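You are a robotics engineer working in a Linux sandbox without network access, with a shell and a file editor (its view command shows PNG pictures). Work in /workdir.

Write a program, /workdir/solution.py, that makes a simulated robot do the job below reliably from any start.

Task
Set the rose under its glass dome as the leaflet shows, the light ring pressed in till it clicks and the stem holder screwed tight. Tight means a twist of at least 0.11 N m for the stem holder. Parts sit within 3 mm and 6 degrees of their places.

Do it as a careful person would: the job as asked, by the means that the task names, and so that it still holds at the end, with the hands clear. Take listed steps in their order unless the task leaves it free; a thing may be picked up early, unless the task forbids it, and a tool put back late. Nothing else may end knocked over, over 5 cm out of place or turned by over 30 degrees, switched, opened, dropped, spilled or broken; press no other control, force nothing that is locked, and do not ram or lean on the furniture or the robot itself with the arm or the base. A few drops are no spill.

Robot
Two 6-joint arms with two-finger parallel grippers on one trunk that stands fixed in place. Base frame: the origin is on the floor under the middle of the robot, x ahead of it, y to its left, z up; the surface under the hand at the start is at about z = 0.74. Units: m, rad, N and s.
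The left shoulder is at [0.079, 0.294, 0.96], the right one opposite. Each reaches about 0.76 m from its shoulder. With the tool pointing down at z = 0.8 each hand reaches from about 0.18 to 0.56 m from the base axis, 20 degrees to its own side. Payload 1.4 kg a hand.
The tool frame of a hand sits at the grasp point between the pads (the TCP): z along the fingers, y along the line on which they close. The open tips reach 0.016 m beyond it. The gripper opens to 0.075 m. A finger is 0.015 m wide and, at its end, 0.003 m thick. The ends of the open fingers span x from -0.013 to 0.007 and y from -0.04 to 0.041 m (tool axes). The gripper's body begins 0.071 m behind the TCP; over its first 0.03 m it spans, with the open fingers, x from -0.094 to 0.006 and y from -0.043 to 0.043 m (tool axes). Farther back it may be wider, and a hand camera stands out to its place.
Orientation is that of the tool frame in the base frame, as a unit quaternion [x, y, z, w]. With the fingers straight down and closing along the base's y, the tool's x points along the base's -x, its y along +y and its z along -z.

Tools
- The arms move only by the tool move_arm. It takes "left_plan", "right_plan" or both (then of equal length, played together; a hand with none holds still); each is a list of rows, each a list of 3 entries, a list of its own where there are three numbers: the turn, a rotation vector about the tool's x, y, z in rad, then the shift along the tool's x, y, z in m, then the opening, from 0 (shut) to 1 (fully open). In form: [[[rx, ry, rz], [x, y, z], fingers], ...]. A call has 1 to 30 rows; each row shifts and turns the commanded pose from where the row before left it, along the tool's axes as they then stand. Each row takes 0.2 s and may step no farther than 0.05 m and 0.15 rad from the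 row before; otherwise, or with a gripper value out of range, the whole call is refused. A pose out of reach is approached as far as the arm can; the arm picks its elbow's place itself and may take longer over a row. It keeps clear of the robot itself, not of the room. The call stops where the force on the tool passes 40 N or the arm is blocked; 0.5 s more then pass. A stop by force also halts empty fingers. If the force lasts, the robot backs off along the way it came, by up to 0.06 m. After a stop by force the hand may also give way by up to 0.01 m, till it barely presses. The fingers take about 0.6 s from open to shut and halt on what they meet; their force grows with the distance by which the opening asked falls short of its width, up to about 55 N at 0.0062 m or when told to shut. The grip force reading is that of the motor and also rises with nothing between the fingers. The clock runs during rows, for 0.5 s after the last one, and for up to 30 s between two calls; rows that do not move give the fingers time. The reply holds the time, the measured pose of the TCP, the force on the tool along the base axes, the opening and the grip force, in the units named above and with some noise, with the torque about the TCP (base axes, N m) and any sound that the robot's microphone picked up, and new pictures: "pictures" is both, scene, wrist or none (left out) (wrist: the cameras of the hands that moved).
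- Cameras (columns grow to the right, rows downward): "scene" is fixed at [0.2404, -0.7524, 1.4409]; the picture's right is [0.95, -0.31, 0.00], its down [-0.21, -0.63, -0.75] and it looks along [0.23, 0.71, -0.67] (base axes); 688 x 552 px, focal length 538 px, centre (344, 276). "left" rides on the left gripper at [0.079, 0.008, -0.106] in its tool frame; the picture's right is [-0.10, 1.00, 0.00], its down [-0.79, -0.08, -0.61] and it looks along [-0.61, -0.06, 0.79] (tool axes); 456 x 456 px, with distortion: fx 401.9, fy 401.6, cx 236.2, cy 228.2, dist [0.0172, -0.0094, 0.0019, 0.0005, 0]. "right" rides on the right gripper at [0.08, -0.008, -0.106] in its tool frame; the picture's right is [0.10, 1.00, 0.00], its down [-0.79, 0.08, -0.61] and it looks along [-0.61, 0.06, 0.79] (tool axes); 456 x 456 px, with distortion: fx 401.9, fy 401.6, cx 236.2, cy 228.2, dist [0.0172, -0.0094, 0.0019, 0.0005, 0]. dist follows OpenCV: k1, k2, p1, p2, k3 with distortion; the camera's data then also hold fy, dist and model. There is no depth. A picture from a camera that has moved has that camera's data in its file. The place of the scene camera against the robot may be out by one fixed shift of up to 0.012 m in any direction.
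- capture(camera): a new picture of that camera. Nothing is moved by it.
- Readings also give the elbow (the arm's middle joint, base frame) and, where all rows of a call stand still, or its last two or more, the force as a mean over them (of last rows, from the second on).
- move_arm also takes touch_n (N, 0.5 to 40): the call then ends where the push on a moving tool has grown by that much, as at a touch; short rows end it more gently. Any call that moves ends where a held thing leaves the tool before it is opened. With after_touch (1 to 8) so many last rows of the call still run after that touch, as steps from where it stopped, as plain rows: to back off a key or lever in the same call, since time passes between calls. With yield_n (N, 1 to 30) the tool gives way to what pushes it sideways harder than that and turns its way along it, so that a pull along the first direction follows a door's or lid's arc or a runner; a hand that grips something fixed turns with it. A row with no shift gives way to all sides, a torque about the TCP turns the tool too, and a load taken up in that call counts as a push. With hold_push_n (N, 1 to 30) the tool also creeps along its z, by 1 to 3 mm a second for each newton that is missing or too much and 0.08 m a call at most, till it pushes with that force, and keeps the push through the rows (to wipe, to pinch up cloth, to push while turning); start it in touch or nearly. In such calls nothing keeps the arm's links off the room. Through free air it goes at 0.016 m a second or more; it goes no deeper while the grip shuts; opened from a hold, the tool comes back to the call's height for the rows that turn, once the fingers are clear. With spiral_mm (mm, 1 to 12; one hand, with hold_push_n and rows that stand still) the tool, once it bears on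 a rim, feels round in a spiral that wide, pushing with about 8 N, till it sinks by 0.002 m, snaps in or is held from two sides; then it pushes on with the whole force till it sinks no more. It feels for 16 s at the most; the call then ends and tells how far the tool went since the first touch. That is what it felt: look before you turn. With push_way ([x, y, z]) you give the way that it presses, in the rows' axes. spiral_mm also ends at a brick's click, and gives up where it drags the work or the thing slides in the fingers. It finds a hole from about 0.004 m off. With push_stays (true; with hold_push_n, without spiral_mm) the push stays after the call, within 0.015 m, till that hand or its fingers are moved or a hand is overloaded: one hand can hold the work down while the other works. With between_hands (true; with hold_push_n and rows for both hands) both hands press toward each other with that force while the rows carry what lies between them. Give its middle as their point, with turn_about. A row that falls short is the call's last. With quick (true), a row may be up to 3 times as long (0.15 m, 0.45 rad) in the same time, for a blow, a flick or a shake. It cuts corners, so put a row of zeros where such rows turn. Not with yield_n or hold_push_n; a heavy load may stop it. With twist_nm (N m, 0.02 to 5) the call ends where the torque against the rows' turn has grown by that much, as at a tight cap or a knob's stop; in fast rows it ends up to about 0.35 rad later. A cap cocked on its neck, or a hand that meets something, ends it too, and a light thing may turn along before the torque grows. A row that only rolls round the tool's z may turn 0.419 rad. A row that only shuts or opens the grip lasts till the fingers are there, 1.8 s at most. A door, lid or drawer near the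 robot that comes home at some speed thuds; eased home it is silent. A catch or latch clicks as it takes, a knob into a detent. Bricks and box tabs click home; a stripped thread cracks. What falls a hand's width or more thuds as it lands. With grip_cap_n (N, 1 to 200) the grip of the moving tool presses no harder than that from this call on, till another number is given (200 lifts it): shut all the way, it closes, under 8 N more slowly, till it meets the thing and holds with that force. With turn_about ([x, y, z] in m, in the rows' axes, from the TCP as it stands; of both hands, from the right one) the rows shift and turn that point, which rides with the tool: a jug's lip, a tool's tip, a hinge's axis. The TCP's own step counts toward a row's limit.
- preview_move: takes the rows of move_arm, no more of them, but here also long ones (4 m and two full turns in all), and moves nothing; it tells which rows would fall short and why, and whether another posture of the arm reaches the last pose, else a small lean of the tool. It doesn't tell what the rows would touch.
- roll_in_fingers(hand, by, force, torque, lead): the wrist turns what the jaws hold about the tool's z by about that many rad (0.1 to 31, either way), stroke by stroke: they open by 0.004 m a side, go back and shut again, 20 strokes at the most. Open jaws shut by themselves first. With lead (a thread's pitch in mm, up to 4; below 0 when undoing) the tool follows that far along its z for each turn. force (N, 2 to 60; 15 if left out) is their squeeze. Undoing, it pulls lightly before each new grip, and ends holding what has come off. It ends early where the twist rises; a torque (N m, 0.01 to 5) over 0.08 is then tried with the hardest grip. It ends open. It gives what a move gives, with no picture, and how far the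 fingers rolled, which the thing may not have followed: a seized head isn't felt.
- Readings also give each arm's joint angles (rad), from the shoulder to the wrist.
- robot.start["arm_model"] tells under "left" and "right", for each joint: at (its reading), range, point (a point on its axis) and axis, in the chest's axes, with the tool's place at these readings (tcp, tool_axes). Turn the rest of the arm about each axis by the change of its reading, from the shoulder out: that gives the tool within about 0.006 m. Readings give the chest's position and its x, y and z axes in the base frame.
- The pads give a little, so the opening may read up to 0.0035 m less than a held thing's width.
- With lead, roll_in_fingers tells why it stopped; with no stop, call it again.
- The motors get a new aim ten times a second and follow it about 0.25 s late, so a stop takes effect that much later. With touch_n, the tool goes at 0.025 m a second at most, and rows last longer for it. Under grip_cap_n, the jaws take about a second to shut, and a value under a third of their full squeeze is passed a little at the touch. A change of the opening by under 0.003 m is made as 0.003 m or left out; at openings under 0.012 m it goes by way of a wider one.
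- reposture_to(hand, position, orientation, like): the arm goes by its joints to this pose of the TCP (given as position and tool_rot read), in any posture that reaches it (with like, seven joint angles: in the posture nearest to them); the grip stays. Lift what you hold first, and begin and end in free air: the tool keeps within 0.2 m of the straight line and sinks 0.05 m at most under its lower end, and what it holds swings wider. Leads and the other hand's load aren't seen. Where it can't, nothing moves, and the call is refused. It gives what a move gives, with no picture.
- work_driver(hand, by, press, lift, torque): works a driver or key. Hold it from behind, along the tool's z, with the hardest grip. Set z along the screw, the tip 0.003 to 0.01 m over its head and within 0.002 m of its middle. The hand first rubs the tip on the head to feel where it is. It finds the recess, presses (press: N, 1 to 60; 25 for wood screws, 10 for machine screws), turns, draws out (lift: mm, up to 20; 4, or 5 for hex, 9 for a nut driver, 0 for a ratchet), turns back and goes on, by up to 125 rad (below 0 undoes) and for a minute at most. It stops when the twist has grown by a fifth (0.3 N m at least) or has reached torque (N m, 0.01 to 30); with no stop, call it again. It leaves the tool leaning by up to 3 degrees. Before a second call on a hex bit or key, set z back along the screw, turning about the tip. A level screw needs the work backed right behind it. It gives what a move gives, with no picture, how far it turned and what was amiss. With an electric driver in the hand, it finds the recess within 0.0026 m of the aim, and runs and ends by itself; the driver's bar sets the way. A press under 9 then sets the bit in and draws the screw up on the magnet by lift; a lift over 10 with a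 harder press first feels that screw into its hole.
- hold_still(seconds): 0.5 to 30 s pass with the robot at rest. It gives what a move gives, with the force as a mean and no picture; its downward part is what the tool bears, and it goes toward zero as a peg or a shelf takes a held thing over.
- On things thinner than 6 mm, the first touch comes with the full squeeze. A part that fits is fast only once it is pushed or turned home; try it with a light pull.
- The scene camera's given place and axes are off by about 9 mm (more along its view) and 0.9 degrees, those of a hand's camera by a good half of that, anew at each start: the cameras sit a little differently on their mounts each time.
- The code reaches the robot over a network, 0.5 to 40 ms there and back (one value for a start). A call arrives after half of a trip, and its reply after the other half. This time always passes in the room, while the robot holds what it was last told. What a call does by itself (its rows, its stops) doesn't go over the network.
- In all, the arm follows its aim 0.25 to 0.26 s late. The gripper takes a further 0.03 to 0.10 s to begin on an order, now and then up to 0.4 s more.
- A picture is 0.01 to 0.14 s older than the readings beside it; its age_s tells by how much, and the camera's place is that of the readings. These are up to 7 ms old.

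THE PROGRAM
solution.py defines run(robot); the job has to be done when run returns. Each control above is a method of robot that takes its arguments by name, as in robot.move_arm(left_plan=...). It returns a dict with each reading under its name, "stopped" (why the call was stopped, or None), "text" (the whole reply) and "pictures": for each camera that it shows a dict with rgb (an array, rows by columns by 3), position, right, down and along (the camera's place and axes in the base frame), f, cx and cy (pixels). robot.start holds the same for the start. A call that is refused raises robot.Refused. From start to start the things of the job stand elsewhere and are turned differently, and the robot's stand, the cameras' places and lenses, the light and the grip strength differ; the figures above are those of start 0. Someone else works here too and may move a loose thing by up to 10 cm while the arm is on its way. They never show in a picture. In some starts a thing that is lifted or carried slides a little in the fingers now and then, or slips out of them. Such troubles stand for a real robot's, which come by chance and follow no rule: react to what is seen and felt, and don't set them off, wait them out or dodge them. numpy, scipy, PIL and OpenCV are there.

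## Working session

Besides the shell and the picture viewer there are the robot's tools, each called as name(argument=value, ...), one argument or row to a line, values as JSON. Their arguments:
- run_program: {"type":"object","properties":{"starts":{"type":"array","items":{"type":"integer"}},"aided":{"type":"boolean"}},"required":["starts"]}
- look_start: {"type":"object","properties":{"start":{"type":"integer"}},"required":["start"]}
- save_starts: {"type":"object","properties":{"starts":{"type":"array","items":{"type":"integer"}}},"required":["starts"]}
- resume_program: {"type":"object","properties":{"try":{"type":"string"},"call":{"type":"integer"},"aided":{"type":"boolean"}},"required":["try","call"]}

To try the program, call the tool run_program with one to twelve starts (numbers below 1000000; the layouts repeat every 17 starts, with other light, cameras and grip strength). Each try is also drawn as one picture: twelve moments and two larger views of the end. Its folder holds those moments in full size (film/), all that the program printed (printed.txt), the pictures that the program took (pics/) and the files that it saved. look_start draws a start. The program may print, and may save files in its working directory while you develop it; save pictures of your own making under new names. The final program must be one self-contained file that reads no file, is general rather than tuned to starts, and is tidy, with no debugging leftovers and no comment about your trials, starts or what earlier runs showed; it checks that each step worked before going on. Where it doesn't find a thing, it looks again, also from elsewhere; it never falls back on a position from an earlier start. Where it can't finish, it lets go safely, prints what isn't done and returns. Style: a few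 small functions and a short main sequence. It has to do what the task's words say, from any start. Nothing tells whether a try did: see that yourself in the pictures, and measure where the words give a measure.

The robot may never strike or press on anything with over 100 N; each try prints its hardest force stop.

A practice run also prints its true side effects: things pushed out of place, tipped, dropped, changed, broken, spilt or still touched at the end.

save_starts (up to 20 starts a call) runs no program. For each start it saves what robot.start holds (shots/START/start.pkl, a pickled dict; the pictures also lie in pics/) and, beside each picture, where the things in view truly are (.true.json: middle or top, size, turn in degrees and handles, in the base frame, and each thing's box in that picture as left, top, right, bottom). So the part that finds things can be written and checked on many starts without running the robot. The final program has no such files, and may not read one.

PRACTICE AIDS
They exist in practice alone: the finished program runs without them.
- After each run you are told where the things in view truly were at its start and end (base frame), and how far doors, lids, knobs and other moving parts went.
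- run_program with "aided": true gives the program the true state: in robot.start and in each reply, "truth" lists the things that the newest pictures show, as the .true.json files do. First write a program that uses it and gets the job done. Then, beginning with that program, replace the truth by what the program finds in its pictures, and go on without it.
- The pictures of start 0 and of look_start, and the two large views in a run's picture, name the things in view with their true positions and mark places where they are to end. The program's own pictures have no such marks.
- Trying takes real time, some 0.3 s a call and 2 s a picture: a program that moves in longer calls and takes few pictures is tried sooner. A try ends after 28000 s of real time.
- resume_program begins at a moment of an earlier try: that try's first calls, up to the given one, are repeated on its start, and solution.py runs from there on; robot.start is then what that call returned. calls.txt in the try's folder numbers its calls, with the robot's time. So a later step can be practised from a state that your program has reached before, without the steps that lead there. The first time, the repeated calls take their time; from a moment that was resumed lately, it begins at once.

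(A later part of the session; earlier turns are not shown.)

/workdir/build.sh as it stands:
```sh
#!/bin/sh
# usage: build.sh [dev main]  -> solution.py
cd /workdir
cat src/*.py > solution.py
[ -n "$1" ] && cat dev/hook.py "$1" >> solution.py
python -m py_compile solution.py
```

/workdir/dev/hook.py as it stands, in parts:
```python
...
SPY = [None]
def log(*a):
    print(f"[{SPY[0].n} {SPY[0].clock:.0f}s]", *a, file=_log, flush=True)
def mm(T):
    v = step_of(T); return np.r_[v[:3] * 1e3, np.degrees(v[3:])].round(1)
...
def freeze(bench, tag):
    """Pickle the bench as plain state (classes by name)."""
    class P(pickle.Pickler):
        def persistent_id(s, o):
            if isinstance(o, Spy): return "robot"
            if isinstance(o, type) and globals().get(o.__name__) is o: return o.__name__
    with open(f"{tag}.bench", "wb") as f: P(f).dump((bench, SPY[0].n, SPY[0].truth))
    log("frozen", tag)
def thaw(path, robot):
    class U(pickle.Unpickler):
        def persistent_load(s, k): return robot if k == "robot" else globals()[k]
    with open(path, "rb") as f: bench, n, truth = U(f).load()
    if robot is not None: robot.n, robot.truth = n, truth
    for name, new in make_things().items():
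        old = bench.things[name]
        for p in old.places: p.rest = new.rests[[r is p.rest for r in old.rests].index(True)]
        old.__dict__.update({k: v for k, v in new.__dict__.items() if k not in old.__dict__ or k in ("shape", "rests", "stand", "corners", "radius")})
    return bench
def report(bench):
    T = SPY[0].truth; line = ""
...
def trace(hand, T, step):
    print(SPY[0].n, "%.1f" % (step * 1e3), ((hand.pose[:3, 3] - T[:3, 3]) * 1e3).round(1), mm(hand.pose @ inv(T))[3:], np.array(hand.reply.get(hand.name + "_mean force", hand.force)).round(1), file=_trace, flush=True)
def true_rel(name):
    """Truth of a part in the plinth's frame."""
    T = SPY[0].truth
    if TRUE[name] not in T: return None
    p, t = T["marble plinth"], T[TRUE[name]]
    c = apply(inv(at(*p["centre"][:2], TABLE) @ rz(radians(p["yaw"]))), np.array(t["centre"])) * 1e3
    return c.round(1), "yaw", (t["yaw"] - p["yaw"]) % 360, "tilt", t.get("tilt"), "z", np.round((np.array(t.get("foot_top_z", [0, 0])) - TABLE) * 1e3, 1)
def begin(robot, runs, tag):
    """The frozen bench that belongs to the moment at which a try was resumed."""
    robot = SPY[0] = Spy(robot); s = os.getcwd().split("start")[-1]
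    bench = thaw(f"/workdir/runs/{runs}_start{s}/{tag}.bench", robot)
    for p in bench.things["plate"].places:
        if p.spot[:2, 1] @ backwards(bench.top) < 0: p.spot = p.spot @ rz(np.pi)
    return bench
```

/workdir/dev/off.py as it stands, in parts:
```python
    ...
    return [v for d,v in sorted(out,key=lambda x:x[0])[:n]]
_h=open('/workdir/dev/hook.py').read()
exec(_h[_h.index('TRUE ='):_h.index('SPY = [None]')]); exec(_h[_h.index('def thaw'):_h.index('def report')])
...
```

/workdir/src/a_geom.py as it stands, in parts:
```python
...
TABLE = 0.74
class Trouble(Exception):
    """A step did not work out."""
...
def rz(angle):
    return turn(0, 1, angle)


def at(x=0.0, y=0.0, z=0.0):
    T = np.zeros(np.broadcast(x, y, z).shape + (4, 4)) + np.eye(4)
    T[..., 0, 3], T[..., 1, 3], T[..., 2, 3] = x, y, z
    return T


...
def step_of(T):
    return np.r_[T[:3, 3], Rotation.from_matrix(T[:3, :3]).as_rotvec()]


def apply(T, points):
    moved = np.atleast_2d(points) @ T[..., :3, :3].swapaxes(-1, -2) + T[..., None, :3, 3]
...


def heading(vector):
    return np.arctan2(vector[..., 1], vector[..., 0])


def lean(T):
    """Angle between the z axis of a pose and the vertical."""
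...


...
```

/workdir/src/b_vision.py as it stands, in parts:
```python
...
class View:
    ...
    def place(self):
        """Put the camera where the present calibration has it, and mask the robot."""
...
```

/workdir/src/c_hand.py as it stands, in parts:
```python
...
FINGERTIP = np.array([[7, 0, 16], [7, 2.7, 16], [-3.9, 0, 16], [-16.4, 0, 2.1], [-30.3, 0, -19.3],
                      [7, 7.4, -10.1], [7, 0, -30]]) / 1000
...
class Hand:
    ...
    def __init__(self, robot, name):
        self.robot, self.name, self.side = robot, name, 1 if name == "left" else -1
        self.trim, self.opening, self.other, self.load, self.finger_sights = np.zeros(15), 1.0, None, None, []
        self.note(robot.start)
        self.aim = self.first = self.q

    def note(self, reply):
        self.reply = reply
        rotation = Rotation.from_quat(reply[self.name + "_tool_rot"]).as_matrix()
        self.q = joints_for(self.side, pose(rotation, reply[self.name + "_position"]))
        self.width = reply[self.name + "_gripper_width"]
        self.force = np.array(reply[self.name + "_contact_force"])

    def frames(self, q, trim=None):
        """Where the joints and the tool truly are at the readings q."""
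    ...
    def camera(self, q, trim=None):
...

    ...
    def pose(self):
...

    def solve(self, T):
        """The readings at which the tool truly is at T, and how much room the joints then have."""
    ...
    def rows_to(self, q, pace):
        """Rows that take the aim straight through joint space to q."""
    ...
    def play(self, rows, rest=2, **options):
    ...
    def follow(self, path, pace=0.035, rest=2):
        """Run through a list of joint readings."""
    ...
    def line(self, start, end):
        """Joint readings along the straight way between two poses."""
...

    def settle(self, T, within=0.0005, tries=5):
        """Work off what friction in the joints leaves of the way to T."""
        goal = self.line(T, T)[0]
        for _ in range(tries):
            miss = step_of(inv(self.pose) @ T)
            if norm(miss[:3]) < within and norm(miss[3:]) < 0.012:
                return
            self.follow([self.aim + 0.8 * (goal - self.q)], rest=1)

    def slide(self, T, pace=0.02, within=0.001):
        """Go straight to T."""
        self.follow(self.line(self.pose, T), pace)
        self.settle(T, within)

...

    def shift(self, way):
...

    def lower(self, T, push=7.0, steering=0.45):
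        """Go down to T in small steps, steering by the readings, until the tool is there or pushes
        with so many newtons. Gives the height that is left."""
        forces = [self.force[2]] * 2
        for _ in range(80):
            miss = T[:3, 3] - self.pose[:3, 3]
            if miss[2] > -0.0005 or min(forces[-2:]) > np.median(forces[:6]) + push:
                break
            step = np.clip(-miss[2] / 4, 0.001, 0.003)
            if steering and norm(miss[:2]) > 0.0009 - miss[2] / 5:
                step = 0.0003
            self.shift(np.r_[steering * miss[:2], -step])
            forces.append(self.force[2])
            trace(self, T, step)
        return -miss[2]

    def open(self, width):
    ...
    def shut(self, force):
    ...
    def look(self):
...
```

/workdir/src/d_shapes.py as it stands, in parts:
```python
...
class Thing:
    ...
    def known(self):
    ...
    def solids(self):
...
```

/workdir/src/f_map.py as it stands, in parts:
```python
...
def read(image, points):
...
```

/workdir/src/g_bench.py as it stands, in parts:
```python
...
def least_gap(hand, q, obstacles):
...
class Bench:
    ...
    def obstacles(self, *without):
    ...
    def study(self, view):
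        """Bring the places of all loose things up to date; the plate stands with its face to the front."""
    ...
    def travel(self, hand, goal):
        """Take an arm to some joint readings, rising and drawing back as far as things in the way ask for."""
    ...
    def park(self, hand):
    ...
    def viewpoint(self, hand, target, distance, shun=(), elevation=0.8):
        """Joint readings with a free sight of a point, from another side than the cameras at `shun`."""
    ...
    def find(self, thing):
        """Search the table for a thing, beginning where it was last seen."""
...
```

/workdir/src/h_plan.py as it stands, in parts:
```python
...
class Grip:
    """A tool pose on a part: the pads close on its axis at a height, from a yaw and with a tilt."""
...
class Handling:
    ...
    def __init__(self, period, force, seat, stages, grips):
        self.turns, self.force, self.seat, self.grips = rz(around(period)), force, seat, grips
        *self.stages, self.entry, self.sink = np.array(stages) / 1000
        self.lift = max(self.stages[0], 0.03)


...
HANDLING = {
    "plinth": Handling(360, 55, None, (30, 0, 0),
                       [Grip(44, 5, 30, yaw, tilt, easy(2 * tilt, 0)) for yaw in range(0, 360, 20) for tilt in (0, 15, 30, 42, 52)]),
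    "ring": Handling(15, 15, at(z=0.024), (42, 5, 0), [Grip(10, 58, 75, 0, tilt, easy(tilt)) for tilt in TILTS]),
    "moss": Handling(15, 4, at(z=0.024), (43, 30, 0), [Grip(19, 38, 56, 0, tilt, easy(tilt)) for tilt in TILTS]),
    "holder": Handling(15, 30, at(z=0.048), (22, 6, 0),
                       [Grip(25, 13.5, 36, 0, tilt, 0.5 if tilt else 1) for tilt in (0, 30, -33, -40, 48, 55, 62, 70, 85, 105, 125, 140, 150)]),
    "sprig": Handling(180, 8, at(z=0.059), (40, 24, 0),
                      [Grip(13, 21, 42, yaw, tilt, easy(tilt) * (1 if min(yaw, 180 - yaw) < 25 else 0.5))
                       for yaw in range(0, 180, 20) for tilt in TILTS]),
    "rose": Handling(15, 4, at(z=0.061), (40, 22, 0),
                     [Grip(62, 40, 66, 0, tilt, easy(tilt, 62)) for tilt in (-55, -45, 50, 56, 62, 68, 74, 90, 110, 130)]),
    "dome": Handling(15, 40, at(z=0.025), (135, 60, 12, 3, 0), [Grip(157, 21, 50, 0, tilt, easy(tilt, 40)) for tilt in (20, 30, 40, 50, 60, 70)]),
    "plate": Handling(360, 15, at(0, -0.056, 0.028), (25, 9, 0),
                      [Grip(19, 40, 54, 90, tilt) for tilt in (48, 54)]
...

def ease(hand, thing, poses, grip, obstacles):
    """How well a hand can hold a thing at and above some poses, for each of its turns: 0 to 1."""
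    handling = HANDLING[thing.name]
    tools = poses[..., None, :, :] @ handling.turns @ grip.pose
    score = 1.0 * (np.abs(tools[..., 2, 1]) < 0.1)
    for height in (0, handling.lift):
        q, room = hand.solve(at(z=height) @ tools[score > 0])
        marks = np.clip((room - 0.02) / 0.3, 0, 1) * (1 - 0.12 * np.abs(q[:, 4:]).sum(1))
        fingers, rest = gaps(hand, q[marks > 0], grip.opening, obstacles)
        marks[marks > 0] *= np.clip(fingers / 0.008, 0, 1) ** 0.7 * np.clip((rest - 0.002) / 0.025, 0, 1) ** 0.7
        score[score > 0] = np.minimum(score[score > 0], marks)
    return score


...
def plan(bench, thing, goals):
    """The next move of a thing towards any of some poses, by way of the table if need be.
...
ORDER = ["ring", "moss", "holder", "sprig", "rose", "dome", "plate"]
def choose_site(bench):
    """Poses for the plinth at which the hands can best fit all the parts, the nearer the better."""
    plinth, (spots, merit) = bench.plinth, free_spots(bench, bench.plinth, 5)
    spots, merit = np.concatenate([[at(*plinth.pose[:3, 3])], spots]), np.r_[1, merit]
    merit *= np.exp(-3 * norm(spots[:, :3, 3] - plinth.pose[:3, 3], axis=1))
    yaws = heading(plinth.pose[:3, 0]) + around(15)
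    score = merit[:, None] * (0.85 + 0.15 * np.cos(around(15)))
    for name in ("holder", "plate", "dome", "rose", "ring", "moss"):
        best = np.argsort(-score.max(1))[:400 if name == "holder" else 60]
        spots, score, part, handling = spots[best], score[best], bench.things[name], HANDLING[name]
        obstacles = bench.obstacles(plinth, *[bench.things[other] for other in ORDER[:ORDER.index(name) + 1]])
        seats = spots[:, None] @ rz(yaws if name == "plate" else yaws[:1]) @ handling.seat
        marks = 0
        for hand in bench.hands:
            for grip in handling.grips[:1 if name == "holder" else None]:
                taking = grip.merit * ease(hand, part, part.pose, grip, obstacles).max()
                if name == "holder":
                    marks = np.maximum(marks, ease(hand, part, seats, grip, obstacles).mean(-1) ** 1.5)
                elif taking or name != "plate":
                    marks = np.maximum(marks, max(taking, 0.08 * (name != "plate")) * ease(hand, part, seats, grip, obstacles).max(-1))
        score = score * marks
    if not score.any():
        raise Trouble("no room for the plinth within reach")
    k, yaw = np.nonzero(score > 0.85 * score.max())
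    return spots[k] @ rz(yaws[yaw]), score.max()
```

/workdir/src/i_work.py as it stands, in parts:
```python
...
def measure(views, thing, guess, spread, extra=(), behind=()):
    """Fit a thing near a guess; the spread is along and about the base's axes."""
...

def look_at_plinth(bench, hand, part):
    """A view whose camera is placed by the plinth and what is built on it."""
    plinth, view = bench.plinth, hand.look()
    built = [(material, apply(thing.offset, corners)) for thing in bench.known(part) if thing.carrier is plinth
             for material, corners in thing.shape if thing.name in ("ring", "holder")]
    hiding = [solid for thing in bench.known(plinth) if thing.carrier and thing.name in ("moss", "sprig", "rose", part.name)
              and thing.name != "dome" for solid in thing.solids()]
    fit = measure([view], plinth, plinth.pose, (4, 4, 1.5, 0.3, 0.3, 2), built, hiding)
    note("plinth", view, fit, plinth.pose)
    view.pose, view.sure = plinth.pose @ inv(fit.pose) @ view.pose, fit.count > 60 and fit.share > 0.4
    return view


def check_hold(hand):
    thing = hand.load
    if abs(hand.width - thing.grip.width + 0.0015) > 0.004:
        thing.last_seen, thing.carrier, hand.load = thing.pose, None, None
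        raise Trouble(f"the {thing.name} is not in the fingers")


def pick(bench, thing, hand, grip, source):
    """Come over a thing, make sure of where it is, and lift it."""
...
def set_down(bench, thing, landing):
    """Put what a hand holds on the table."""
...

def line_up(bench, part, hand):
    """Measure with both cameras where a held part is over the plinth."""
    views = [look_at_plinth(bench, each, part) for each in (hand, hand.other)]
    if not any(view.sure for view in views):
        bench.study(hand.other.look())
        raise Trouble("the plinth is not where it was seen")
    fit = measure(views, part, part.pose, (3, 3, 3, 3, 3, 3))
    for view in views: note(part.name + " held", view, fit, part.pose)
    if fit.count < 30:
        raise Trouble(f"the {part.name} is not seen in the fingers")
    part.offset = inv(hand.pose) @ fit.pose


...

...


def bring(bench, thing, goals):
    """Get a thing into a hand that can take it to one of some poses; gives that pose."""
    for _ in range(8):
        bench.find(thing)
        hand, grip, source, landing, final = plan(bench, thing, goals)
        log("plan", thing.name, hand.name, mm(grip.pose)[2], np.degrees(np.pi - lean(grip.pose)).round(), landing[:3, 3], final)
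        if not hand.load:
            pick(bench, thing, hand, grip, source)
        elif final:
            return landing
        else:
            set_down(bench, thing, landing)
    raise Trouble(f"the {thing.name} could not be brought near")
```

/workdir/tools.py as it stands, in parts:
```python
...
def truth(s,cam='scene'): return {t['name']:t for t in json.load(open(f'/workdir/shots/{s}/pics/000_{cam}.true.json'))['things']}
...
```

```bash
cd /workdir
python - <<'EOF'
p='/workdir/src/c_hand.py'; s=open(p).read()
a=s.index('    def shift(self'); b=s.index('    def lower(self')
s=s[:a]+'''    def advance(self, start, end, **options):
        """Move the aim by the short way from one pose to another."""
        here, there = self.solve(np.array([start, end]))[0]
        self.play(self.rows_to(self.aim + there - here, 0.02), 0, **options)

    def shift(self, way):
        self.advance(self.pose, at(*way) @ self.pose)

'''+s[b:]
open(p,'w').write(s)
p='/workdir/src/i_work.py'; s=open(p).read()
b=s.index('def bring(')
s=s[:b]+'''def stroke(bench, hand, axis):
    """The longest clockwise run of turns through which a hand can take the holder on its stud."""
    holder = bench.things["holder"]
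    free = np.tile(ease(hand, holder, axis, HANDLING["holder"].grips[0], bench.obstacles(holder)) > 0.1, 2)
    runs = np.split(np.arange(len(free)), np.flatnonzero(np.diff(free)) + 1)
    run = max(runs, key=lambda run: free[run].sum())
    if free[run].sum() < 5:
        raise Trouble("no room to turn the holder")
    return radians(15 * run[::-1])


'''+s[b:]
open(p,'w').write(s)
EOF
cat > dev/exp10.py <<'EOF'
def run(robot):
    bench = begin(robot, "018", "holder")
    try:
        part = bench.things["holder"]; hand = part.carrier; bench.park(hand.other); grip = part.grip; pl = bench.plinth
        axis = at(*part.pose[:3, 3]); angles = stroke(bench, hand, axis); log(np.degrees(angles[[0, -1]]))
        def tq(): return hand.reply[hand.name + "_wrist_torque"][2]
        def swing(angles, gain, tag):
            tools = axis @ rz(angles) @ grip.pose; out = []
            for last, T in zip(tools, tools[1:]):
                hand.advance(last, at(*gain * (last[:3, 3] - hand.pose[:3, 3])) @ T)
                out.append(np.r_[tq() * 100, hand.force, (hand.pose[:3, 3] - T[:3, 3]) * 1e3, mm(hand.pose @ inv(T))[5]])
                if tq() > .22 and tag == "turn": break
            out = np.array(out); view = hand.look()
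            if tag == "turn": log("tq", out[:, 0].round().astype(int), "Fz", out[::3, 3].round().astype(int), "Fxy", norm(out[:, 1:3], axis=1).max().round(1), "lag", out[-1, 7])
            log(tag, "dxy", norm(out[:, 4:6], axis=1).max().round(1), "dz", out[-1, 6].round(1), true_rel("holder")[2], true_rel("holder")[6], SPY[0].truth["marble plinth"]["yaw"], *SPY[0].truth["marble plinth"]["centre"][:2])
            return view, angles[len(out)]
        now = heading((hand.pose @ inv(grip.pose))[:3, 0]); now += 2 * np.pi * np.round((angles.mean() - now) / (2 * np.pi))
        axis[2, 3] = (hand.pose @ inv(grip.pose))[2, 3]; todo = np.r_[now, angles[angles < now - .1]]
        for k in range(11):
            view, now = swing(todo, np.array([.5, .5, 0]), "turn")
            hand.open(.032); view, now = swing(np.linspace(now, angles[0], 7), np.array([.7, .7, .7]), "back")
            fit = measure([view], part, at(*axis[:2, 3], axis[2, 3]), (3, 3, 1, .3, .3, .1)); 
            axis[:2, 3] = fit.pose[:2, 3]; hand.settle(axis @ rz(angles[0]) @ grip.pose, .0008)
            hand.shut(30); todo = angles
    except Trouble as e: log("TROUBLE", e)
    except Exception: log(traceback.format_exc())
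EOF
./build.sh dev/exp10.py
```

```text
(no output)
```

resume_program(
  try="018_start9",
  call=462,
  aided=true,
)

```text
start 9: the program ran to its end; ended at 978 s after 227 calls; force stops 0; side effects: dome holder is still touched; picture: runs/020_start9/film.png
truly, at the start (base frame, m): marble plinth middle [0.481, 0.042, 0.767], turned 60.0 degrees; moss cushion middle [0.657, -0.014, 0.752], turned -132.0 degrees; leaf sprig middle [0.344, 0.189, 0.747], turned -49.0 degrees; rose head middle [0.522, -0.173, 0.761], turned 177.0 degrees; glass dome middle [0.535, -0.306, 0.822], turned -18.0 degrees; name plate middle [0.413, -0.3, 0.765], turned -108.0 degrees; light ring middle [0.606, -0.126, 0.746], turned 77.0 degrees; stem holder middle [0.339, -0.038, 0.751], turned -102.0 degrees; rose block middle [0.4, -0.195, 0.755], turned -90.0 degrees; plate block middle [0.413, -0.3, 0.75], turned -108.0 degrees
truly, at the end (base frame, m): marble plinth middle [0.46, 0.076, 0.767], turned -40.0 degrees; moss cushion middle [0.46, 0.077, 0.776], turned -101.0 degrees; leaf sprig middle [0.344, 0.189, 0.747], turned -49.0 degrees; rose head middle [0.522, -0.173, 0.761], turned 177.0 degrees; glass dome middle [0.535, -0.306, 0.822], turned -18.0 degrees; name plate middle [0.413, -0.3, 0.765], turned -108.0 degrees; light ring middle [0.46, 0.076, 0.771], turned 117.0 degrees; stem holder middle [0.46, 0.076, 0.805], turned -81.0 degrees; rose block middle [0.4, -0.195, 0.755], turned -90.0 degrees; copper boiler middle [0.39, -0.545, 0.786], turned -90.0 degrees; plate block middle [0.413, -0.3, 0.75], turned -108.0 degrees; leaflet middle [0.844, -0.117, 0.873], turned -92.0 degrees; stove sleeve middle [0.37, -0.665, 0.762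], turned -90.0 degrees; ribbon reel middle [0.88, 0.155, 0.754], turned -90.0 degrees; onion head middle [0.505, -0.5, 0.77], turned -90.0 degrees
```

```bash
cd /workdir && cat > l <<'EOF'
#!/bin/sh
# usage: ./l run [lines]
cat /workdir/runs/$1*/log.txt | sed 's/array//g; s/np.float64//g; s/[][(),'"'"']//g; s/\. / /g' | tr -s ' ' | cut -c1-${3:-200} | tail -${2:-40}
EOF
chmod +x l; ./l 020
```

```text
465 667s 435 225.
477 681s tq 1 4 3 4 2 3 5 2 3 2 4 Fz 10 11 14 12 Fxy 4.3 lag 0.9
477 681s turn dxy 1.2 dz -0.7 150.0 51 85 -30.0 0.453 0.075
485 695s back dxy 4.7 dz -0.6 150.0 51 85 -30.0 0.453 0.075
506 721s tq 3 1 4 5 -2 4 6 2 6 5 0 1 4 3 Fz 1 0 0 5 4 Fxy 4.6 lag 0.7
506 721s turn dxy 1.6 dz -0.7 301.0 51 85 -30.0 0.453 0.075
514 735s back dxy 4.9 dz -0.3 301.0 51 85 -30.0 0.453 0.075
534 760s tq 1 3 8 6 4 0 2 6 2 1 7 5 -2 1 Fz 0 0 1 1 2 Fxy 4.7 lag 0.6
534 760s turn dxy 1.1 dz -0.3 91.0 50 84 -30.0 0.453 0.075
542 774s back dxy 5.6 dz -0.5 91.0 50 84 -30.0 0.453 0.075
559 796s tq 3 1 1 2 1 4 5 3 5 3 4 2 6 7 Fz 0 -1 1 0 2 Fxy 5.3 lag 2.1
559 796s turn dxy 1.5 dz 0.5 243.0 50 84 -30.0 0.453 0.075
567 809s back dxy 4.2 dz -0.1 242.0 50 84 -30.0 0.453 0.075
588 835s tq 4 1 3 1 4 5 2 1 4 2 1 -2 3 4 Fz 2 0 6 6 5 Fxy 4.6 lag 1.4
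588 835s turn dxy 1.5 dz -0.1 33.0 49 83 -30.0 0.453 0.075
596 848s back dxy 5.6 dz -0.0 32.0 49 83 -30.0 0.453 0.075
614 871s tq 5 0 1 1 4 4 3 -1 1 0 4 6 2 2 Fz 0 0 0 2 2 Fxy 5.9 lag 1.0
614 871s turn dxy 3.2 dz 0.4 187.0 49 84 -37.0 0.458 0.075
622 885s back dxy 5.4 dz -0.4 187.0 49 83 -37.0 0.458 0.075
642 910s tq 4 0 3 2 6 2 3 5 2 4 10 4 7 2 Fz 0 0 2 5 4 Fxy 4.2 lag 1.6
642 910s turn dxy 1.8 dz -0.8 339.0 48 82 -37.0 0.458 0.075
650 923s back dxy 5.3 dz -0.4 338.0 48 82 -37.0 0.458 0.075
669 948s tq 8 16 4 16 7 15 6 20 6 18 8 15 8 14 Fz 1 0 0 4 3 Fxy 5.0 lag 2.3
669 948s turn dxy 1.5 dz 0.8 319.0 48 82 -40.0 0.46 0.076
677 961s back dxy 3.9 dz -0.1 319.0 48 82 -40.0 0.46 0.076
689 978s !! move_arm stopped in row 3 left hand: the held thing left the tool; the commanded pose is now the measured one {} 
689 978s TROUBLE the left arm stopped: stopped in row 3 left hand: the held thing left the tool; the commanded pose is now the measured one
```

```bash
cd /workdir
python - <<'EOF'
p='/workdir/src/c_hand.py'; s=open(p).read()
a=s.index('    def settle(self'); b=s.index('    def slide(self')
s=s[:a]+'''    def settle(self, T, within=0.001):
        """Work off what friction in the joints leaves of the way to T."""
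        goal = self.line(T, T)[0]
        for k in range(12):
            miss = T[:3, 3] - self.pose[:3, 3]
            if k < 4 and norm(step_of(inv(self.pose) @ T)[3:]) > 0.012:
                self.follow([self.aim + 0.8 * (goal - self.q)], rest=0)
            elif norm(miss) > within:
                self.shift(0.6 * miss)

'''+s[b:]
open(p,'w').write(s)
EOF
cat > dev/exp10.py <<'EOF'
def run(robot):
    bench = begin(robot, "018", "holder")
    try:
        part = bench.things["holder"]; hand = part.carrier; bench.park(hand.other); grip = part.grip; pl = bench.plinth
        axis = at(*part.pose[:3, 3]); angles = stroke(bench, hand, axis); log(np.degrees(angles[[0, -1]]))
        def tq(): return hand.reply[hand.name + "_wrist_torque"][2]
        def state(tag): log(tag, true_rel("holder")[2], true_rel("holder")[6], SPY[0].truth["marble plinth"]["yaw"], *SPY[0].truth["marble plinth"]["centre"][:2])
        def swing(angles, limit):
            tools = axis @ rz(angles) @ grip.pose; out = []
            for last, T in zip(tools, tools[1:]):
                hand.advance(last, at(*np.array([.5, .5, 0]) * (last[:3, 3] - hand.pose[:3, 3])) @ T)
                out.append(np.r_[tq() * 100, hand.force, (hand.pose[:3, 3] - T[:3, 3]) * 1e3, mm(hand.pose @ inv(T))[5]])
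                if tq() > limit: break
            out = np.array(out)
            log("tq", out[:, 0].round().astype(int), "Fz", out[::3, 3].round().astype(int), "Fxy", norm(out[:, 1:3], axis=1).max().round(1), "lag", out[-1, 7], "dxy", norm(out[:, 4:6], axis=1).max().round(1), "w", hand.width)
            return angles[len(out)], tq() > limit
        now = heading((hand.pose @ inv(grip.pose))[:3, 0]); now += 2 * np.pi * np.round((angles.mean() - now) / (2 * np.pi))
        axis[2, 3] = (hand.pose @ inv(grip.pose))[2, 3]; todo = np.r_[now, angles[angles < now - .1]]
        for k in range(11):
            now, hit = swing(todo, .17)
            hand.open(.05); grip = Grip(9.5, 25.8, 50, 0, 0)
            hand.follow(hand.solve(axis @ rz(np.linspace(now, angles[0], 10)) @ at(z=.01) @ grip.pose)[0]); view = hand.look(); state("")
            fit = measure([view], part, axis, (3, 3, 1.5, .3, .3, .1)); note("holder", view, fit, axis)
            axis = at(*fit.pose[:3, 3]); hand.lower(axis @ rz(angles[0]) @ grip.pose)
            hand.shut(40); todo = angles
            if hit: break
        part.offset = inv(hand.pose) @ axis; freeze(bench, "snug")
        for k in range(5):
            swing(angles[0] - radians(np.arange(5) * 2 + 8 * k), 1); hand.look(); state("")
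    except Trouble as e: log("TROUBLE", e)
    except Exception: log(traceback.format_exc())
EOF
./build.sh dev/exp10.py
```

```text
(no output)
```

resume_program(
  try="018_start9",
  call=462,
  aided=true,
)

```text
start 9: the program ran to its end; ended at 972 s after 236 calls; force stops 0; side effects: dome holder is still touched; picture: runs/021_start9/film.png
truly, at the start (base frame, m): marble plinth middle [0.481, 0.042, 0.767], turned 60.0 degrees; moss cushion middle [0.657, -0.014, 0.752], turned -132.0 degrees; leaf sprig middle [0.344, 0.189, 0.747], turned -49.0 degrees; rose head middle [0.522, -0.173, 0.761], turned 177.0 degrees; glass dome middle [0.535, -0.306, 0.822], turned -18.0 degrees; name plate middle [0.413, -0.3, 0.765], turned -108.0 degrees; light ring middle [0.606, -0.126, 0.746], turned 77.0 degrees; stem holder middle [0.339, -0.038, 0.751], turned -102.0 degrees; rose block middle [0.4, -0.195, 0.755], turned -90.0 degrees; plate block middle [0.413, -0.3, 0.75], turned -108.0 degrees
truly, at the end (base frame, m): marble plinth middle [0.456, 0.076, 0.767], turned -51.0 degrees; moss cushion middle [0.457, 0.076, 0.776], turned -112.0 degrees; rose head middle [0.522, -0.173, 0.761], turned 177.0 degrees; glass dome middle [0.535, -0.306, 0.822], turned -18.0 degrees; name plate middle [0.413, -0.3, 0.765], turned -108.0 degrees; light ring middle [0.456, 0.076, 0.771], turned 106.0 degrees; stem holder middle [0.456, 0.076, 0.805], turned -86.0 degrees; rose block middle [0.4, -0.195, 0.755], turned -90.0 degrees; copper boiler middle [0.39, -0.545, 0.786], turned -90.0 degrees; plate block middle [0.413, -0.3, 0.75], turned -108.0 degrees; stove sleeve middle [0.37, -0.665, 0.762], turned -90.0 degrees;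 onion head middle [0.505, -0.5, 0.77], turned -90.0 degrees; leaflet middle [0.844, -0.117, 0.873], turned -92.0 degrees; ribbon reel middle [0.88, 0.155, 0.754], turned -90.0 degrees
```

```bash
cd /workdir; ./l 021
```

```text
465 667s 435 225.
476 681s tq 1 0 5 3 4 2 1 0 0 1 3 Fz 11 14 14 11 Fxy 4.7 lag 0.9 dxy 1.2 w 0.0132
480 694s 150.0 51 85 -30.0 0.453 0.075
480 694s v480 l holder: 1.6 0.6 3.7 -0.2 0.1 0 n=106 s=0.91 w=0.99
504 722s tq 3 5 5 3 4 4 2 0 5 1 4 3 7 4 Fz 2 3 5 5 6 Fxy 4.0 lag 1.1 dxy 1.4 w 0.0244
508 734s 301.0 51 85 -30.0 0.453 0.075
508 734s v508 l holder: 0 0.2 0 -0 0.2 -0 n=101 s=0.90 w=0.99
532 762s tq 7 1 1 2 6 6 3 7 4 4 3 4 4 -1 Fz 0 0 6 4 4 Fxy 4.4 lag 1.4 dxy 1.0 w 0.0244
536 773s 91.0 50 84 -30.0 0.453 0.074
536 773s v536 l holder: 0.1 -0.1 -0.8 -0 0.2 -0 n=96 s=0.85 w=0.99
561 802s tq 6 4 6 4 0 2 0 5 3 5 6 -3 3 1 Fz -2 0 4 1 4 Fxy 4.2 lag 1.5 dxy 1.2 w 0.0244
565 813s 241.0 50 84 -30.0 0.453 0.074
565 813s v565 l holder: 0.1 0.1 -0.7 -0.1 0.2 -0 n=101 s=0.89 w=0.99
591 842s tq 5 2 7 0 1 6 0 4 5 2 4 5 4 4 Fz 0 0 -1 3 4 Fxy 5.4 lag 1.8 dxy 1.2 w 0.0244
595 854s 32.0 49 83 -30.0 0.453 0.075
595 854s v595 l holder: -0.3 -0.3 -0.1 -0 0.2 0 n=98 s=0.87 w=0.99
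619 882s tq 4 3 6 4 3 0 2 2 1 1 3 6 5 1 Fz 2 0 0 5 4 Fxy 4.9 lag 1.8 dxy 1.2 w 0.0244
623 894s 182.0 49 83 -30.0 0.453 0.075
623 894s v623 l holder: 0.1 -0.2 -0.7 -0 0.1 0 n=102 s=0.90 w=0.99
646 920s tq 2 -1 -1 1 2 1 3 3 1 1 5 4 4 14 Fz 1 1 0 4 2 Fxy 6.0 lag 2.7 dxy 1.4 w 0.0244
650 932s 333.0 48 82 -30.0 0.453 0.075
650 932s v650 l holder: -0 -0.2 -0.5 -0 0 0 n=99 s=0.86 w=0.99
661 943s tq 22 Fz 0 Fxy 2.3 lag 3.1 dxy 1.1 w 0.0246
664 948s 327.0 48 82 -35.0 0.455 0.075
664 948s v664 l holder: 0.8 0.1 -0.1 -0 0.2 0 n=99 s=0.87 w=0.99
673 957s frozen snug
677 960s tq 14 12 8 13 Fz 0 0 Fxy 3.4 lag 2.0 dxy 0.9 w 0.0244
678 960s 327.0 48 82 -35.0 0.454 0.075
682 963s tq 26 27 27 38 Fz 0 1 Fxy 4.9 lag 3.2 dxy 0.9 w 0.0244
683 963s 326.0 48 82 -36.0 0.455 0.075
687 966s tq 28 25 27 35 Fz -3 0 Fxy 3.5 lag 3.4 dxy 1.0 w 0.0244
688 966s 326.0 48 82 -42.0 0.456 0.076
692 969s tq 33 25 33 27 Fz -1 0 Fxy 3.5 lag 2.9 dxy 1.2 w 0.0246
693 969s 326.0 48 82 -48.0 0.457 0.076
697 972s tq 40 25 27 28 Fz 0 0 Fxy 3.0 lag 3.2 dxy 1.0 w 0.0249
698 972s 325.0 48 82 -51.0 0.456 0.076
```

```bash
cd /workdir
python - <<'EOF'
p='/workdir/src/i_work.py'; s=open(p).read()
a=s.index('def look_at_plinth('); b=s.index('def check_hold(')
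s=s[:a]+s[b:]
a=s.index('def line_up(')
s=s[:a]+'''def bring(bench, thing, goals):
    """Get a thing into a hand that can take it to one of some poses; gives that pose."""
    for _ in range(8):
        bench.find(thing)
        hand, grip, source, landing, final = plan(bench, thing, goals)
        log("plan", thing.name, hand.name, np.degrees(np.pi - lean(grip.pose)).round(), landing[:2, 3], final)
        if not hand.load:
            pick(bench, thing, hand, grip, source)
        elif final:
            return landing
        else:
            set_down(bench, thing, landing)
    raise Trouble(f"the {thing.name} could not be brought near")


'''
open(p,'w').write(s)
open('/workdir/src/j_build.py','w').write('''# ---------------------------------------------------------------- building on the plinth

def sight_plinth(bench, view):
    """Fit the plinth, and the ring in it, in a view."""
    plinth, ring = bench.plinth, bench.things["ring"]
    built = [("black", apply(ring.offset, ring.corners))] * (ring.carrier is plinth)
    hiding = [solid for thing in bench.known() if thing.carrier and thing.name != "dome" and not (built and thing is ring)
              for solid in thing.solids()]
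    fit = measure([view], plinth, plinth.pose, (4, 4, 2, 0.3, 0.3, 3), built, hiding)
    note("plinth", view, fit, plinth.pose)
    return fit.pose if fit.count > 60 and fit.share > 0.4 else None


def sight_part(bench, part, hands, spread=(3, 3, 3, 3, 3, 3)):
    """Measure a part on or over the plinth; the plinth's pose is taken anew as the first hand sees it."""
    plinth, views = bench.plinth, []
    for hand in hands:
        view = hand.look()
        seen = sight_plinth(bench, view)
        if seen is not None:
            if hand is hands[0]:
                plinth.place.spot = seen
            view.pose = plinth.pose @ inv(seen) @ view.pose
            views.append(view)
    if not views:
        bench.study(view)
        raise Trouble("the plinth is not where it was seen")
    fit = measure(views, part, part.pose, spread)
    for view in views: note(part.name + " part", view, fit, part.pose)
    if fit.count < 30 or fit.share < 0.4:
        raise Trouble(f"the {part.name} is not where it should be")
    part.offset = inv(part.carrier.pose) @ fit.pose


def watch(bench, hand, target):
    """Bring the other hand's camera to bear on a point from a second side."""
    bench.travel(hand.other, bench.viewpoint(hand.other, target, 0.22, [hand.camera(hand.q)[:3, 3]], 0.55))


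def seat(bench, part, goal):
    """Line up what a hand holds and lower it to a pose on the plinth."""
    hand, handling = part.carrier, HANDLING[part.name]

    def above(height):
        return at(z=height) @ bench.plinth.pose @ goal @ inv(part.offset)

    bench.park(hand.other)
    bench.travel(hand, hand.solve(above(handling.lift))[0])
    check_hold(hand)
    watch(bench, hand, apply(bench.plinth.pose @ goal, (0, 0, handling.stages[-1])))
    hand.settle(above(handling.lift), 0.002)
    for height in handling.stages:
        hand.lower(above(height))
        hand.play([])
        sight_part(bench, part, (hand, hand.other))
        log("miss", mm(inv(bench.plinth.pose @ goal) @ part.pose), true_rel(part.name))
        hand.settle(above(height), 0.002)
    hand.lower(above(handling.entry))
    log("entry", mm(inv(bench.plinth.pose @ goal) @ part.pose))
    left = hand.lower(above(0), 5, 0)
    log("down", mm(inv(bench.plinth.pose @ goal) @ part.pose), hand.force)
    if left > handling.proud + 0.003:
        raise Trouble(f"the {part.name} did not go in")


def leave(bench, part):
    """Count what a hand holds as part of the plinth."""
    part.carrier.load, part.offset, part.carrier = None, inv(bench.plinth.pose) @ part.pose, bench.plinth


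def sits(bench, part, proud=0.0):
    """Whether a part is in its seat, or at most so far above it."""
    if part.carrier is not bench.plinth:
        return False
    miss = min(inv(HANDLING[part.name].seat @ HANDLING[part.name].turns) @ part.offset, key=lambda T: -T[0, 0])
    return (norm(miss[:2, 3]) < 0.0025 and miss[2, 3] < proud + 0.002 and lean(miss) < radians(5)
            and abs(heading(miss[:3, 0])) < radians(5 if len(HANDLING[part.name].turns) < 3 else 8))


def press_ring(bench, hand):
    """Push the ring home with the two fingertips."""
    ring, tool = bench.things["ring"], pose(hand.pose[:3, :3], (0, 0, 0))
    tips = apply(tool, FINGERTIP)
    weights = np.exp(-(tips[:, 2] - tips[:, 2].min()) / 0.001)
    touch = at(*apply(bench.plinth.pose, (0, 0, 0.038)) - (*weights @ tips[:, :2] / weights.sum(), tips[:, 2].min())) @ tool
    hand.open(0.046)
    hand.settle(at(z=0.02) @ touch, 0.002)
    hand.lower(at(z=0.003) @ touch)
    hand.heard.clear()
    while not hand.heard and hand.force[2] < 34 and hand.pose[2, 3] > touch[2, 3] - 0.012:
        hand.shift(np.r_[0.2 * (touch - hand.pose)[:2, 3], -0.001])
        trace(hand, touch, 0.001)
    log("press", hand.heard, hand.force, (hand.pose - touch)[:3, 3] * 1e3)
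    clicked = bool(hand.heard)
    hand.slide(at(z=0.03) @ touch, within=0.004)
    if not clicked:
        raise Trouble("the ring did not click")
    ring.offset = HANDLING["ring"].seat


def stroke(bench, hand):
    """The longest clockwise run of turns through which a hand can take the holder on its stud."""
    holder, handling = bench.things["holder"], HANDLING["holder"]
    axis = at(*(bench.plinth.pose @ handling.seat)[:3, 3])
    free = np.tile(ease(hand, holder, axis, FLANGE_GRIP, bench.obstacles(holder)) > 0.1, 2)
    run = max(np.split(np.arange(len(free)), np.flatnonzero(np.diff(free)) + 1), key=lambda run: free[run].sum())
    if free[run].sum() < 5:
        raise Trouble("no room to turn the holder")
    return radians(15 * run[::-1])


def twist(hand, centre, angles, idle):
    """Turn what the fingers hold clockwise about an upright axis; tells whether it has come tight.

    `idle` gathers the torques that are read while it runs freely.
    """
    def step(angle):
        nonlocal tool
        last, tool = tool, at(*centre) @ rz(angle) @ at(*-centre) @ tool
        hand.advance(last, at(*0.5 * (last - hand.pose)[:2, 3]) @ tool)
        return hand.reply[hand.name + "_wrist_torque"][2]

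    tool = hand.pose
    for angle in np.diff(angles):
        idle.append(step(angle))
        if idle[-1] > np.median(idle) + 0.13:
            more = [step(-0.04) for _ in range(3)]
            log("rise", idle[-1], more, np.median(idle))
            if np.mean(more) > np.median(idle) + 0.16:
                return True
    return False


def screw_holder(bench, hand):
    """Screw the holder down by its flange, stroke by stroke, until the twist rises."""
    holder, angles, idle = bench.things["holder"], stroke(bench, hand), [0.03] * 5
    for _ in range(int(40 / np.ptp(angles)) + 2):
        now = heading((hand.pose @ inv(FLANGE_GRIP.pose))[:3, 0])
        now += 2 * np.pi * np.round((angles.mean() - now) / (2 * np.pi))
        hand.open(FLANGE_GRIP.opening)
        hand.follow(hand.solve(at(*holder.pose[:3, 3] + (0, 0, 0.012)) @ rz(np.linspace(now, angles[0], 10)) @ FLANGE_GRIP.pose)[0])
        sight_part(bench, holder, [hand], (1, 1, 2, 1, 1, 0.1))
        hand.lower(at(*holder.pose[:3, 3]) @ rz(angles[0]) @ FLANGE_GRIP.pose)
        hand.shut(40)
        if not sits(bench, holder, 0.001):
            hand.lower(at(z=-0.006) @ hand.pose, 3, 0)
        tight = twist(hand, holder.pose[:3, 3], angles, idle)
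        log("stroke", np.round(np.array(idle[-len(angles) + 1:]) * 100).astype(int), mm(holder.offset)[:3], true_rel("holder"))
        if tight:
            hand.open(FLANGE_GRIP.opening)
            hand.slide(at(z=0.035) @ hand.pose, within=0.004)
            bench.study(hand.look())
            sight_part(bench, holder, [hand], (1, 1, 2, 1, 1, 0.1))
            return
    raise Trouble("the holder does not come tight")


def install(bench, part):
    """Put a part in its seat, make it fast and check it."""
    handling = HANDLING[part.name]
    if not sits(bench, part, handling.proud):
        goal = inv(bench.plinth.pose) @ bring(bench, part, bench.plinth.pose[None] @ handling.seat)
        hand = part.fitter = part.carrier
        if part.name == "holder":
            angles = stroke(bench, hand)
            goal = inv(bench.plinth.pose) @ at(*(bench.plinth.pose @ goal)[:3, 3]) @ rz(angles[0])
        seat(bench, part, goal)
        leave(bench, part)
        if part.name == "holder":
            bench.park(hand.other)
            twist(hand, part.pose[:3, 3], angles, [0.03] * 5)
        else:
            hand.open(part.grip.opening)
            hand.slide(at(z=0.03) @ hand.pose, within=0.004)
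            part.offset = goal
            if part.name != "ring":
                sight_part(bench, part, (hand, hand.other))
    if part.name == "ring":
        press_ring(bench, part.fitter)
    if part.name == "holder":
        screw_holder(bench, part.fitter)
    log("SAT", part.name, mm(inv(handling.seat) @ part.offset), sits(bench, part), true_rel(part.name))
    if not sits(bench, part):
        raise Trouble(f"the {part.name} does not sit right")


def move_plinth(bench, plinth):
    """Stand the plinth where the hands can reach all its seats."""
    bench.find(plinth)
    sites = choose_site(bench)
    if np.abs(inv(plinth.pose) @ sites - np.eye(4)).max((1, 2)).min() > 0.01 or plinth.carrier:
        set_down(bench, plinth, bring(bench, plinth, sites))


def back_off(bench):
    """After a step that went wrong: see what the hands still hold, and lift them clear."""
    for hand in bench.hands:
        with suppress(Trouble):
            if hand.load:
                check_hold(hand)
        with suppress(Trouble):
            if not hand.load:
                hand.open(max(hand.width + 0.012, 0.04))
            if hand.load or least_gap(hand, hand.q, bench.obstacles()) < 0.02:
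                hand.slide(at(z=0.03) @ hand.pose, within=0.005)


def persist(bench, step, thing):
    """Try a step until it has worked."""
    for _ in range(6):
        try:
            return step(bench, thing)
        except Trouble as trouble:
            print(f"Trying again: {trouble}")
            log("AGAIN", trouble)
            back_off(bench)
    raise Trouble(f"the {thing.name} could not be put in its place")


''')
p='/workdir/src/h_plan.py'; s=open(p).read()
s=s.replace("self.entry, self.sink =","self.entry, self.proud =").replace("return spots[k] @ rz(yaws[yaw]), score.max()","return spots[k] @ rz(yaws[yaw])")
s=s.replace("(42, 5, 0)","(42, 4, 1)").replace("(43, 30, 0)","(43, 29, 0)").replace("(22, 6, 0)","(22, 5, 4)").replace("(40, 24, 0)","(38, 22, 0)").replace("(40, 22, 0)","(38, 20, 0)").replace("(135, 60, 12, 3, 0)","(135, 60, 12, 2, 0)").replace("(25, 9, 0)","(25, 8, 0)")
s=s.replace('\n\ndef ease(','\nFLANGE_GRIP = Grip(9, 25.8, 50, 0, 0)\n\n\ndef ease(').replace('}\n\nFLANGE_GRIP','}\nFLANGE_GRIP')
open(p,'w').write(s)
p='/workdir/src/c_hand.py'; s=open(p).read()
s=s.replace("        self.note(robot.start)\n","        self.heard = []\n        self.note(robot.start)\n").replace('''        self.force = np.array(reply[self.name + "_contact_force"])
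''','''        self.force = np.array(reply[self.name + "_contact_force"])
        self.heard += [reply["heard"]] if reply.get("heard") else []
''')
open(p,'w').write(s)
p='/workdir/dev/hook.py'; s=open(p).read()
s=s.replace("    return bench\ndef report","    for h in bench.hands: h.__dict__.setdefault('heard', [])\n    return bench\ndef report")
s=s.replace('''    return c.round(1), "yaw", (t["yaw"] - p["yaw"]) % 360, "tilt", t.get("tilt"), "z", np.round((np.array(t.get("foot_top_z", [0, 0])) - TABLE) * 1e3, 1)''','''    return "T:%.0f,%.0f y%d t%s z%d-%d" % (c[0], c[1], (t["yaw"] - p["yaw"]) % 360, t.get("tilt"), *np.round((np.array(t.get("foot_top_z", [0, 0])) - TABLE) * 1e3))''')
s+='''
def steps(bench, names):
    try:
        for name in names:
            persist(bench, move_plinth if name == "plinth" else install, bench.things[name]); freeze(bench, name)
    except Trouble as e: log("TROUBLE", e)
    except Exception: log(traceback.format_exc())
'''
open(p,'w').write(s)
EOF
cat > dev/exp11.py <<'EOF'
def run(robot):
    bench = begin(robot, "017", "moss"); steps(bench, ORDER[2:])
EOF
./build.sh dev/exp11.py
```

```text
(no output)
```

resume_program(
  try="017_start9",
  call=304,
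  aided=true,
)

```text
start 9: the program ran to its end; ended at 1188 s after 593 calls; force stops 0; side effects: none; picture: runs/022_start9/film.png
truly, at the start (base frame, m): marble plinth middle [0.481, 0.042, 0.767], turned 60.0 degrees; moss cushion middle [0.657, -0.014, 0.752], turned -132.0 degrees; leaf sprig middle [0.344, 0.189, 0.747], turned -49.0 degrees; rose head middle [0.522, -0.173, 0.761], turned 177.0 degrees; glass dome middle [0.535, -0.306, 0.822], turned -18.0 degrees; name plate middle [0.413, -0.3, 0.765], turned -108.0 degrees; light ring middle [0.606, -0.126, 0.746], turned 77.0 degrees; stem holder middle [0.339, -0.038, 0.751], turned -102.0 degrees; rose block middle [0.4, -0.195, 0.755], turned -90.0 degrees; plate block middle [0.413, -0.3, 0.75], turned -108.0 degrees
truly, at the end (base frame, m): marble plinth middle [0.453, 0.074, 0.767], turned -30.0 degrees; moss cushion middle [0.454, 0.075, 0.776], turned -95.0 degrees; leaf sprig middle [0.454, 0.074, 0.806], turned -26.0 degrees; rose head middle [0.522, -0.173, 0.761], turned 177.0 degrees; glass dome middle [0.535, -0.306, 0.822], turned -18.0 degrees; name plate middle [0.413, -0.3, 0.765], turned -108.0 degrees; light ring middle [0.453, 0.074, 0.771], turned 127.0 degrees; stem holder middle [0.453, 0.074, 0.805], turned -10.0 degrees; rose block middle [0.4, -0.195, 0.755], turned -90.0 degrees; plate block middle [0.413, -0.3, 0.75], turned -108.0 degrees; leaflet middle [0.844, -0.117, 0.873], turned -92.0 degrees; ribbon reel middle [0.88, 0.155, 0.754], turned -90.0 degrees
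Trying again: the holder is not where it was seen
Trying again: the left arm stopped: out of reach
Trying again: the sprig did not go in
Trying again: the sprig did not go in
Trying again: no way to move the rose
Trying again: no way to move the rose
Trying again: no way to move the rose
Trying again: no way to move the rose
Trying again: no way to move the rose
Trying again: no way to move the rose
```

```bash
cd /workdir && ./l 022 300 | tail -n +15 | grep -v "l plinth:.*s=0.[6-9]\|l holder part" | cut -c1-150 | head -70
```

```text
412 598s v412 l holder: 0.5 -0.4 1.8 -0.1 0.2 -0.4 n=85 s=0.98 w=0.99
428 613s grip holder w 13.2 F 25.9 off 0.9 0 -1.9 0.1 -0.3 -0.3
430 615s plan holder left 0.0 0.45 0.08 True
448 641s v448 r plinth: 0.8 -1.3 0 -0.4 0.3 4.2 n=277 s=0.67 w=0.70
448 641s v448 r holder part: 0.2 0.4 0.6 -0.5 0.1 0.6 n=62 s=0.53 w=0.61
448 641s miss 3.4 -0.5 20.5 -0.6 0.6 5.1 T:-02 y22 t1 z69-104
460 651s entry 0.1 0.9 5.5 0.7 0.3 -0.2
467 656s down -0.4 0.9 2 0.5 0.4 -0.5 1 1.4 11.6
514 727s stroke 2 4 2 4 2 5 8 5 6 5 3 4 3 4 -0.2 0.6 50.3 T:-00 y330 t0 z51-85
543 768s stroke 2 2 5 3 8 3 1 4 -4 4 3 5 3 6 -0.1 0.5 49.1 T:-00 y122 t0 z50-84
573 808s stroke 0 3 6 4 4 6 6 2 5 4 5 6 3 5 -0.2 0.5 48.1 T:-00 y272 t0 z50-84
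602 848s stroke 5 1 2 3 5 3 5 3 0 1 2 2 4 3 -0.2 0.5 47.5 T:-00 y62 t0 z49-83
632 888s stroke 1 3 3 1 4 2 4 4 1 2 7 2 3 1 -0.2 0.6 46.7 T:-00 y212 t0 z48-82
663 930s rise 0.42 0.43 0.36 0.35 0.03
663 930s stroke 1 4 6 4 5 3 2 5 8 2 6 5 11 42 -0.2 0.7 46 T:-00 y20 t0 z48-82
667 933s SAT holder 0.3 0 0.8 -1 1.2 103.9 True T:-00 y20 t0 z48-82
667 933s frozen holder
667 933s plan sprig left 15.0 0.45 0.07 True
673 946s v673 l sprig: -1.9 -9.5 -1 -0.1 0.1 5 n=188 s=0.95 w=0.98
686 960s grip sprig w 17.4 F 7.4 off 2.1 -0 -0.8 0.3 -0.1 0.4
687 961s plan sprig left 15.0 0.45 0.07 True
697 980s v697 r plinth: 0.5 -2.4 -0.2 0.4 0.2 -0.8 n=294 s=0.72 w=0.79
697 980s v696 l sprig part: -0 0.6 2.4 -4.9 1.6 2.5 n=115 s=0.46 w=0.74
697 980s v697 r sprig part: -0 0.6 2.4 -4.9 1.6 2.5 n=115 s=0.46 w=0.74
697 980s miss 1.1 0.4 41.3 -5.2 -1.2 2 T:-00 y2 t0 z102-117
780 1042s entry -0.2 1.2 22.6 0.3 0.8 -0 
781 1043s !! move_arm None {} left hand out of reach approached as far as the arm can: row 1 row 1: the arm would meet the other arm; short by 0.003 m
781 1043s AGAIN the left arm stopped: out of reach
784 1048s plan sprig left 15.0 0.45 0.08 True
796 1071s v796 r plinth: 1.4 -0.6 0.8 0.3 -0 -0.5 n=286 s=0.69 w=0.79
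796 1071s v795 l sprig part: -0.1 0 0.1 0.7 0.1 0.2 n=106 s=0.42 w=0.74
796 1071s v796 r sprig part: -0.1 0 0.1 0.7 0.1 0.2 n=106 s=0.42 w=0.74
796 1071s miss -1.9 1.7 37.5 0.7 0.3 0.5 T:-2-0 y1 t6 z95-115
808 1080s entry -0.7 -0.5 21.6 -0 -0.1 0 
812 1083s down -1.2 -0.1 17.7 0.1 -0.3 -0.2 -1.9 -0.3 17.5
812 1083s AGAIN the sprig did not go in
814 1086s plan sprig left 15.0 0.45 0.07 True
825 1109s v825 r plinth: 1.9 -1.4 0.2 0.3 -0.1 -1 n=284 s=0.68 w=0.80
825 1109s v824 l sprig part: -0.5 0.2 -4.2 0.4 -0.8 2.9 n=133 s=0.50 w=0.78
825 1109s v825 r sprig part: -0.5 0.2 -4.2 0.4 -0.8 2.9 n=133 s=0.50 w=0.78
825 1109s miss -2.6 -0.2 33.6 0.9 -0.6 2.4 T:-3-2 y3 t5 z91-110
838 1119s entry -0.8 0.2 21.6 0 0.8 0 
843 1123s down -0.6 -0.3 13.3 0 0.6 -0.3 -1.2 -0.9 14.3
843 1123s AGAIN the sprig did not go in
845 1126s plan sprig left 15.0 0.45 0.07 True
856 1148s v856 r plinth: 0.3 -2.7 0.3 0.2 0.1 -0.1 n=285 s=0.69 w=0.78
856 1148s v855 l sprig part: 0.2 -0.7 4.7 -1.4 1.7 -0.8 n=118 s=0.49 w=0.72
856 1148s v856 r sprig part: 0.2 -0.7 4.7 -1.4 1.7 -0.8 n=118 s=0.49 w=0.72
856 1148s miss -0.3 -1 41.8 -1.9 0.8 -1.1 T:-1-2 y0 t4 z100-119
870 1158s entry 0.2 0.3 22 0.2 -0.3 0.1
880 1166s down 0.4 1.6 0.5 0.1 -0.3 0.3 0 0.2 0.4
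885 1170s v885 r plinth: -0.7 -2.3 -1.3 -0 0.3 -0.1 n=235 s=0.64 w=0.70
885 1170s v884 l sprig part: 0.5 -0.1 -1.1 -0.1 0 3.2 n=230 s=0.72 w=0.97
885 1170s v885 r sprig part: 0.5 -0.1 -1.1 -0.1 0 3.2 n=230 s=0.72 w=0.97
885 1170s SAT sprig 0.4 0.2 -1.1 -0.1 -0 3.2 True T:11 y4 t0 z59-74
885 1170s frozen sprig
885 1170s AGAIN no way to move the rose
887 1174s AGAIN no way to move the rose
889 1177s AGAIN no way to move the rose
891 1180s AGAIN no way to move the rose
893 1183s AGAIN no way to move the rose
895 1186s AGAIN no way to move the rose
897 1188s TROUBLE the rose could not be put in its place
```

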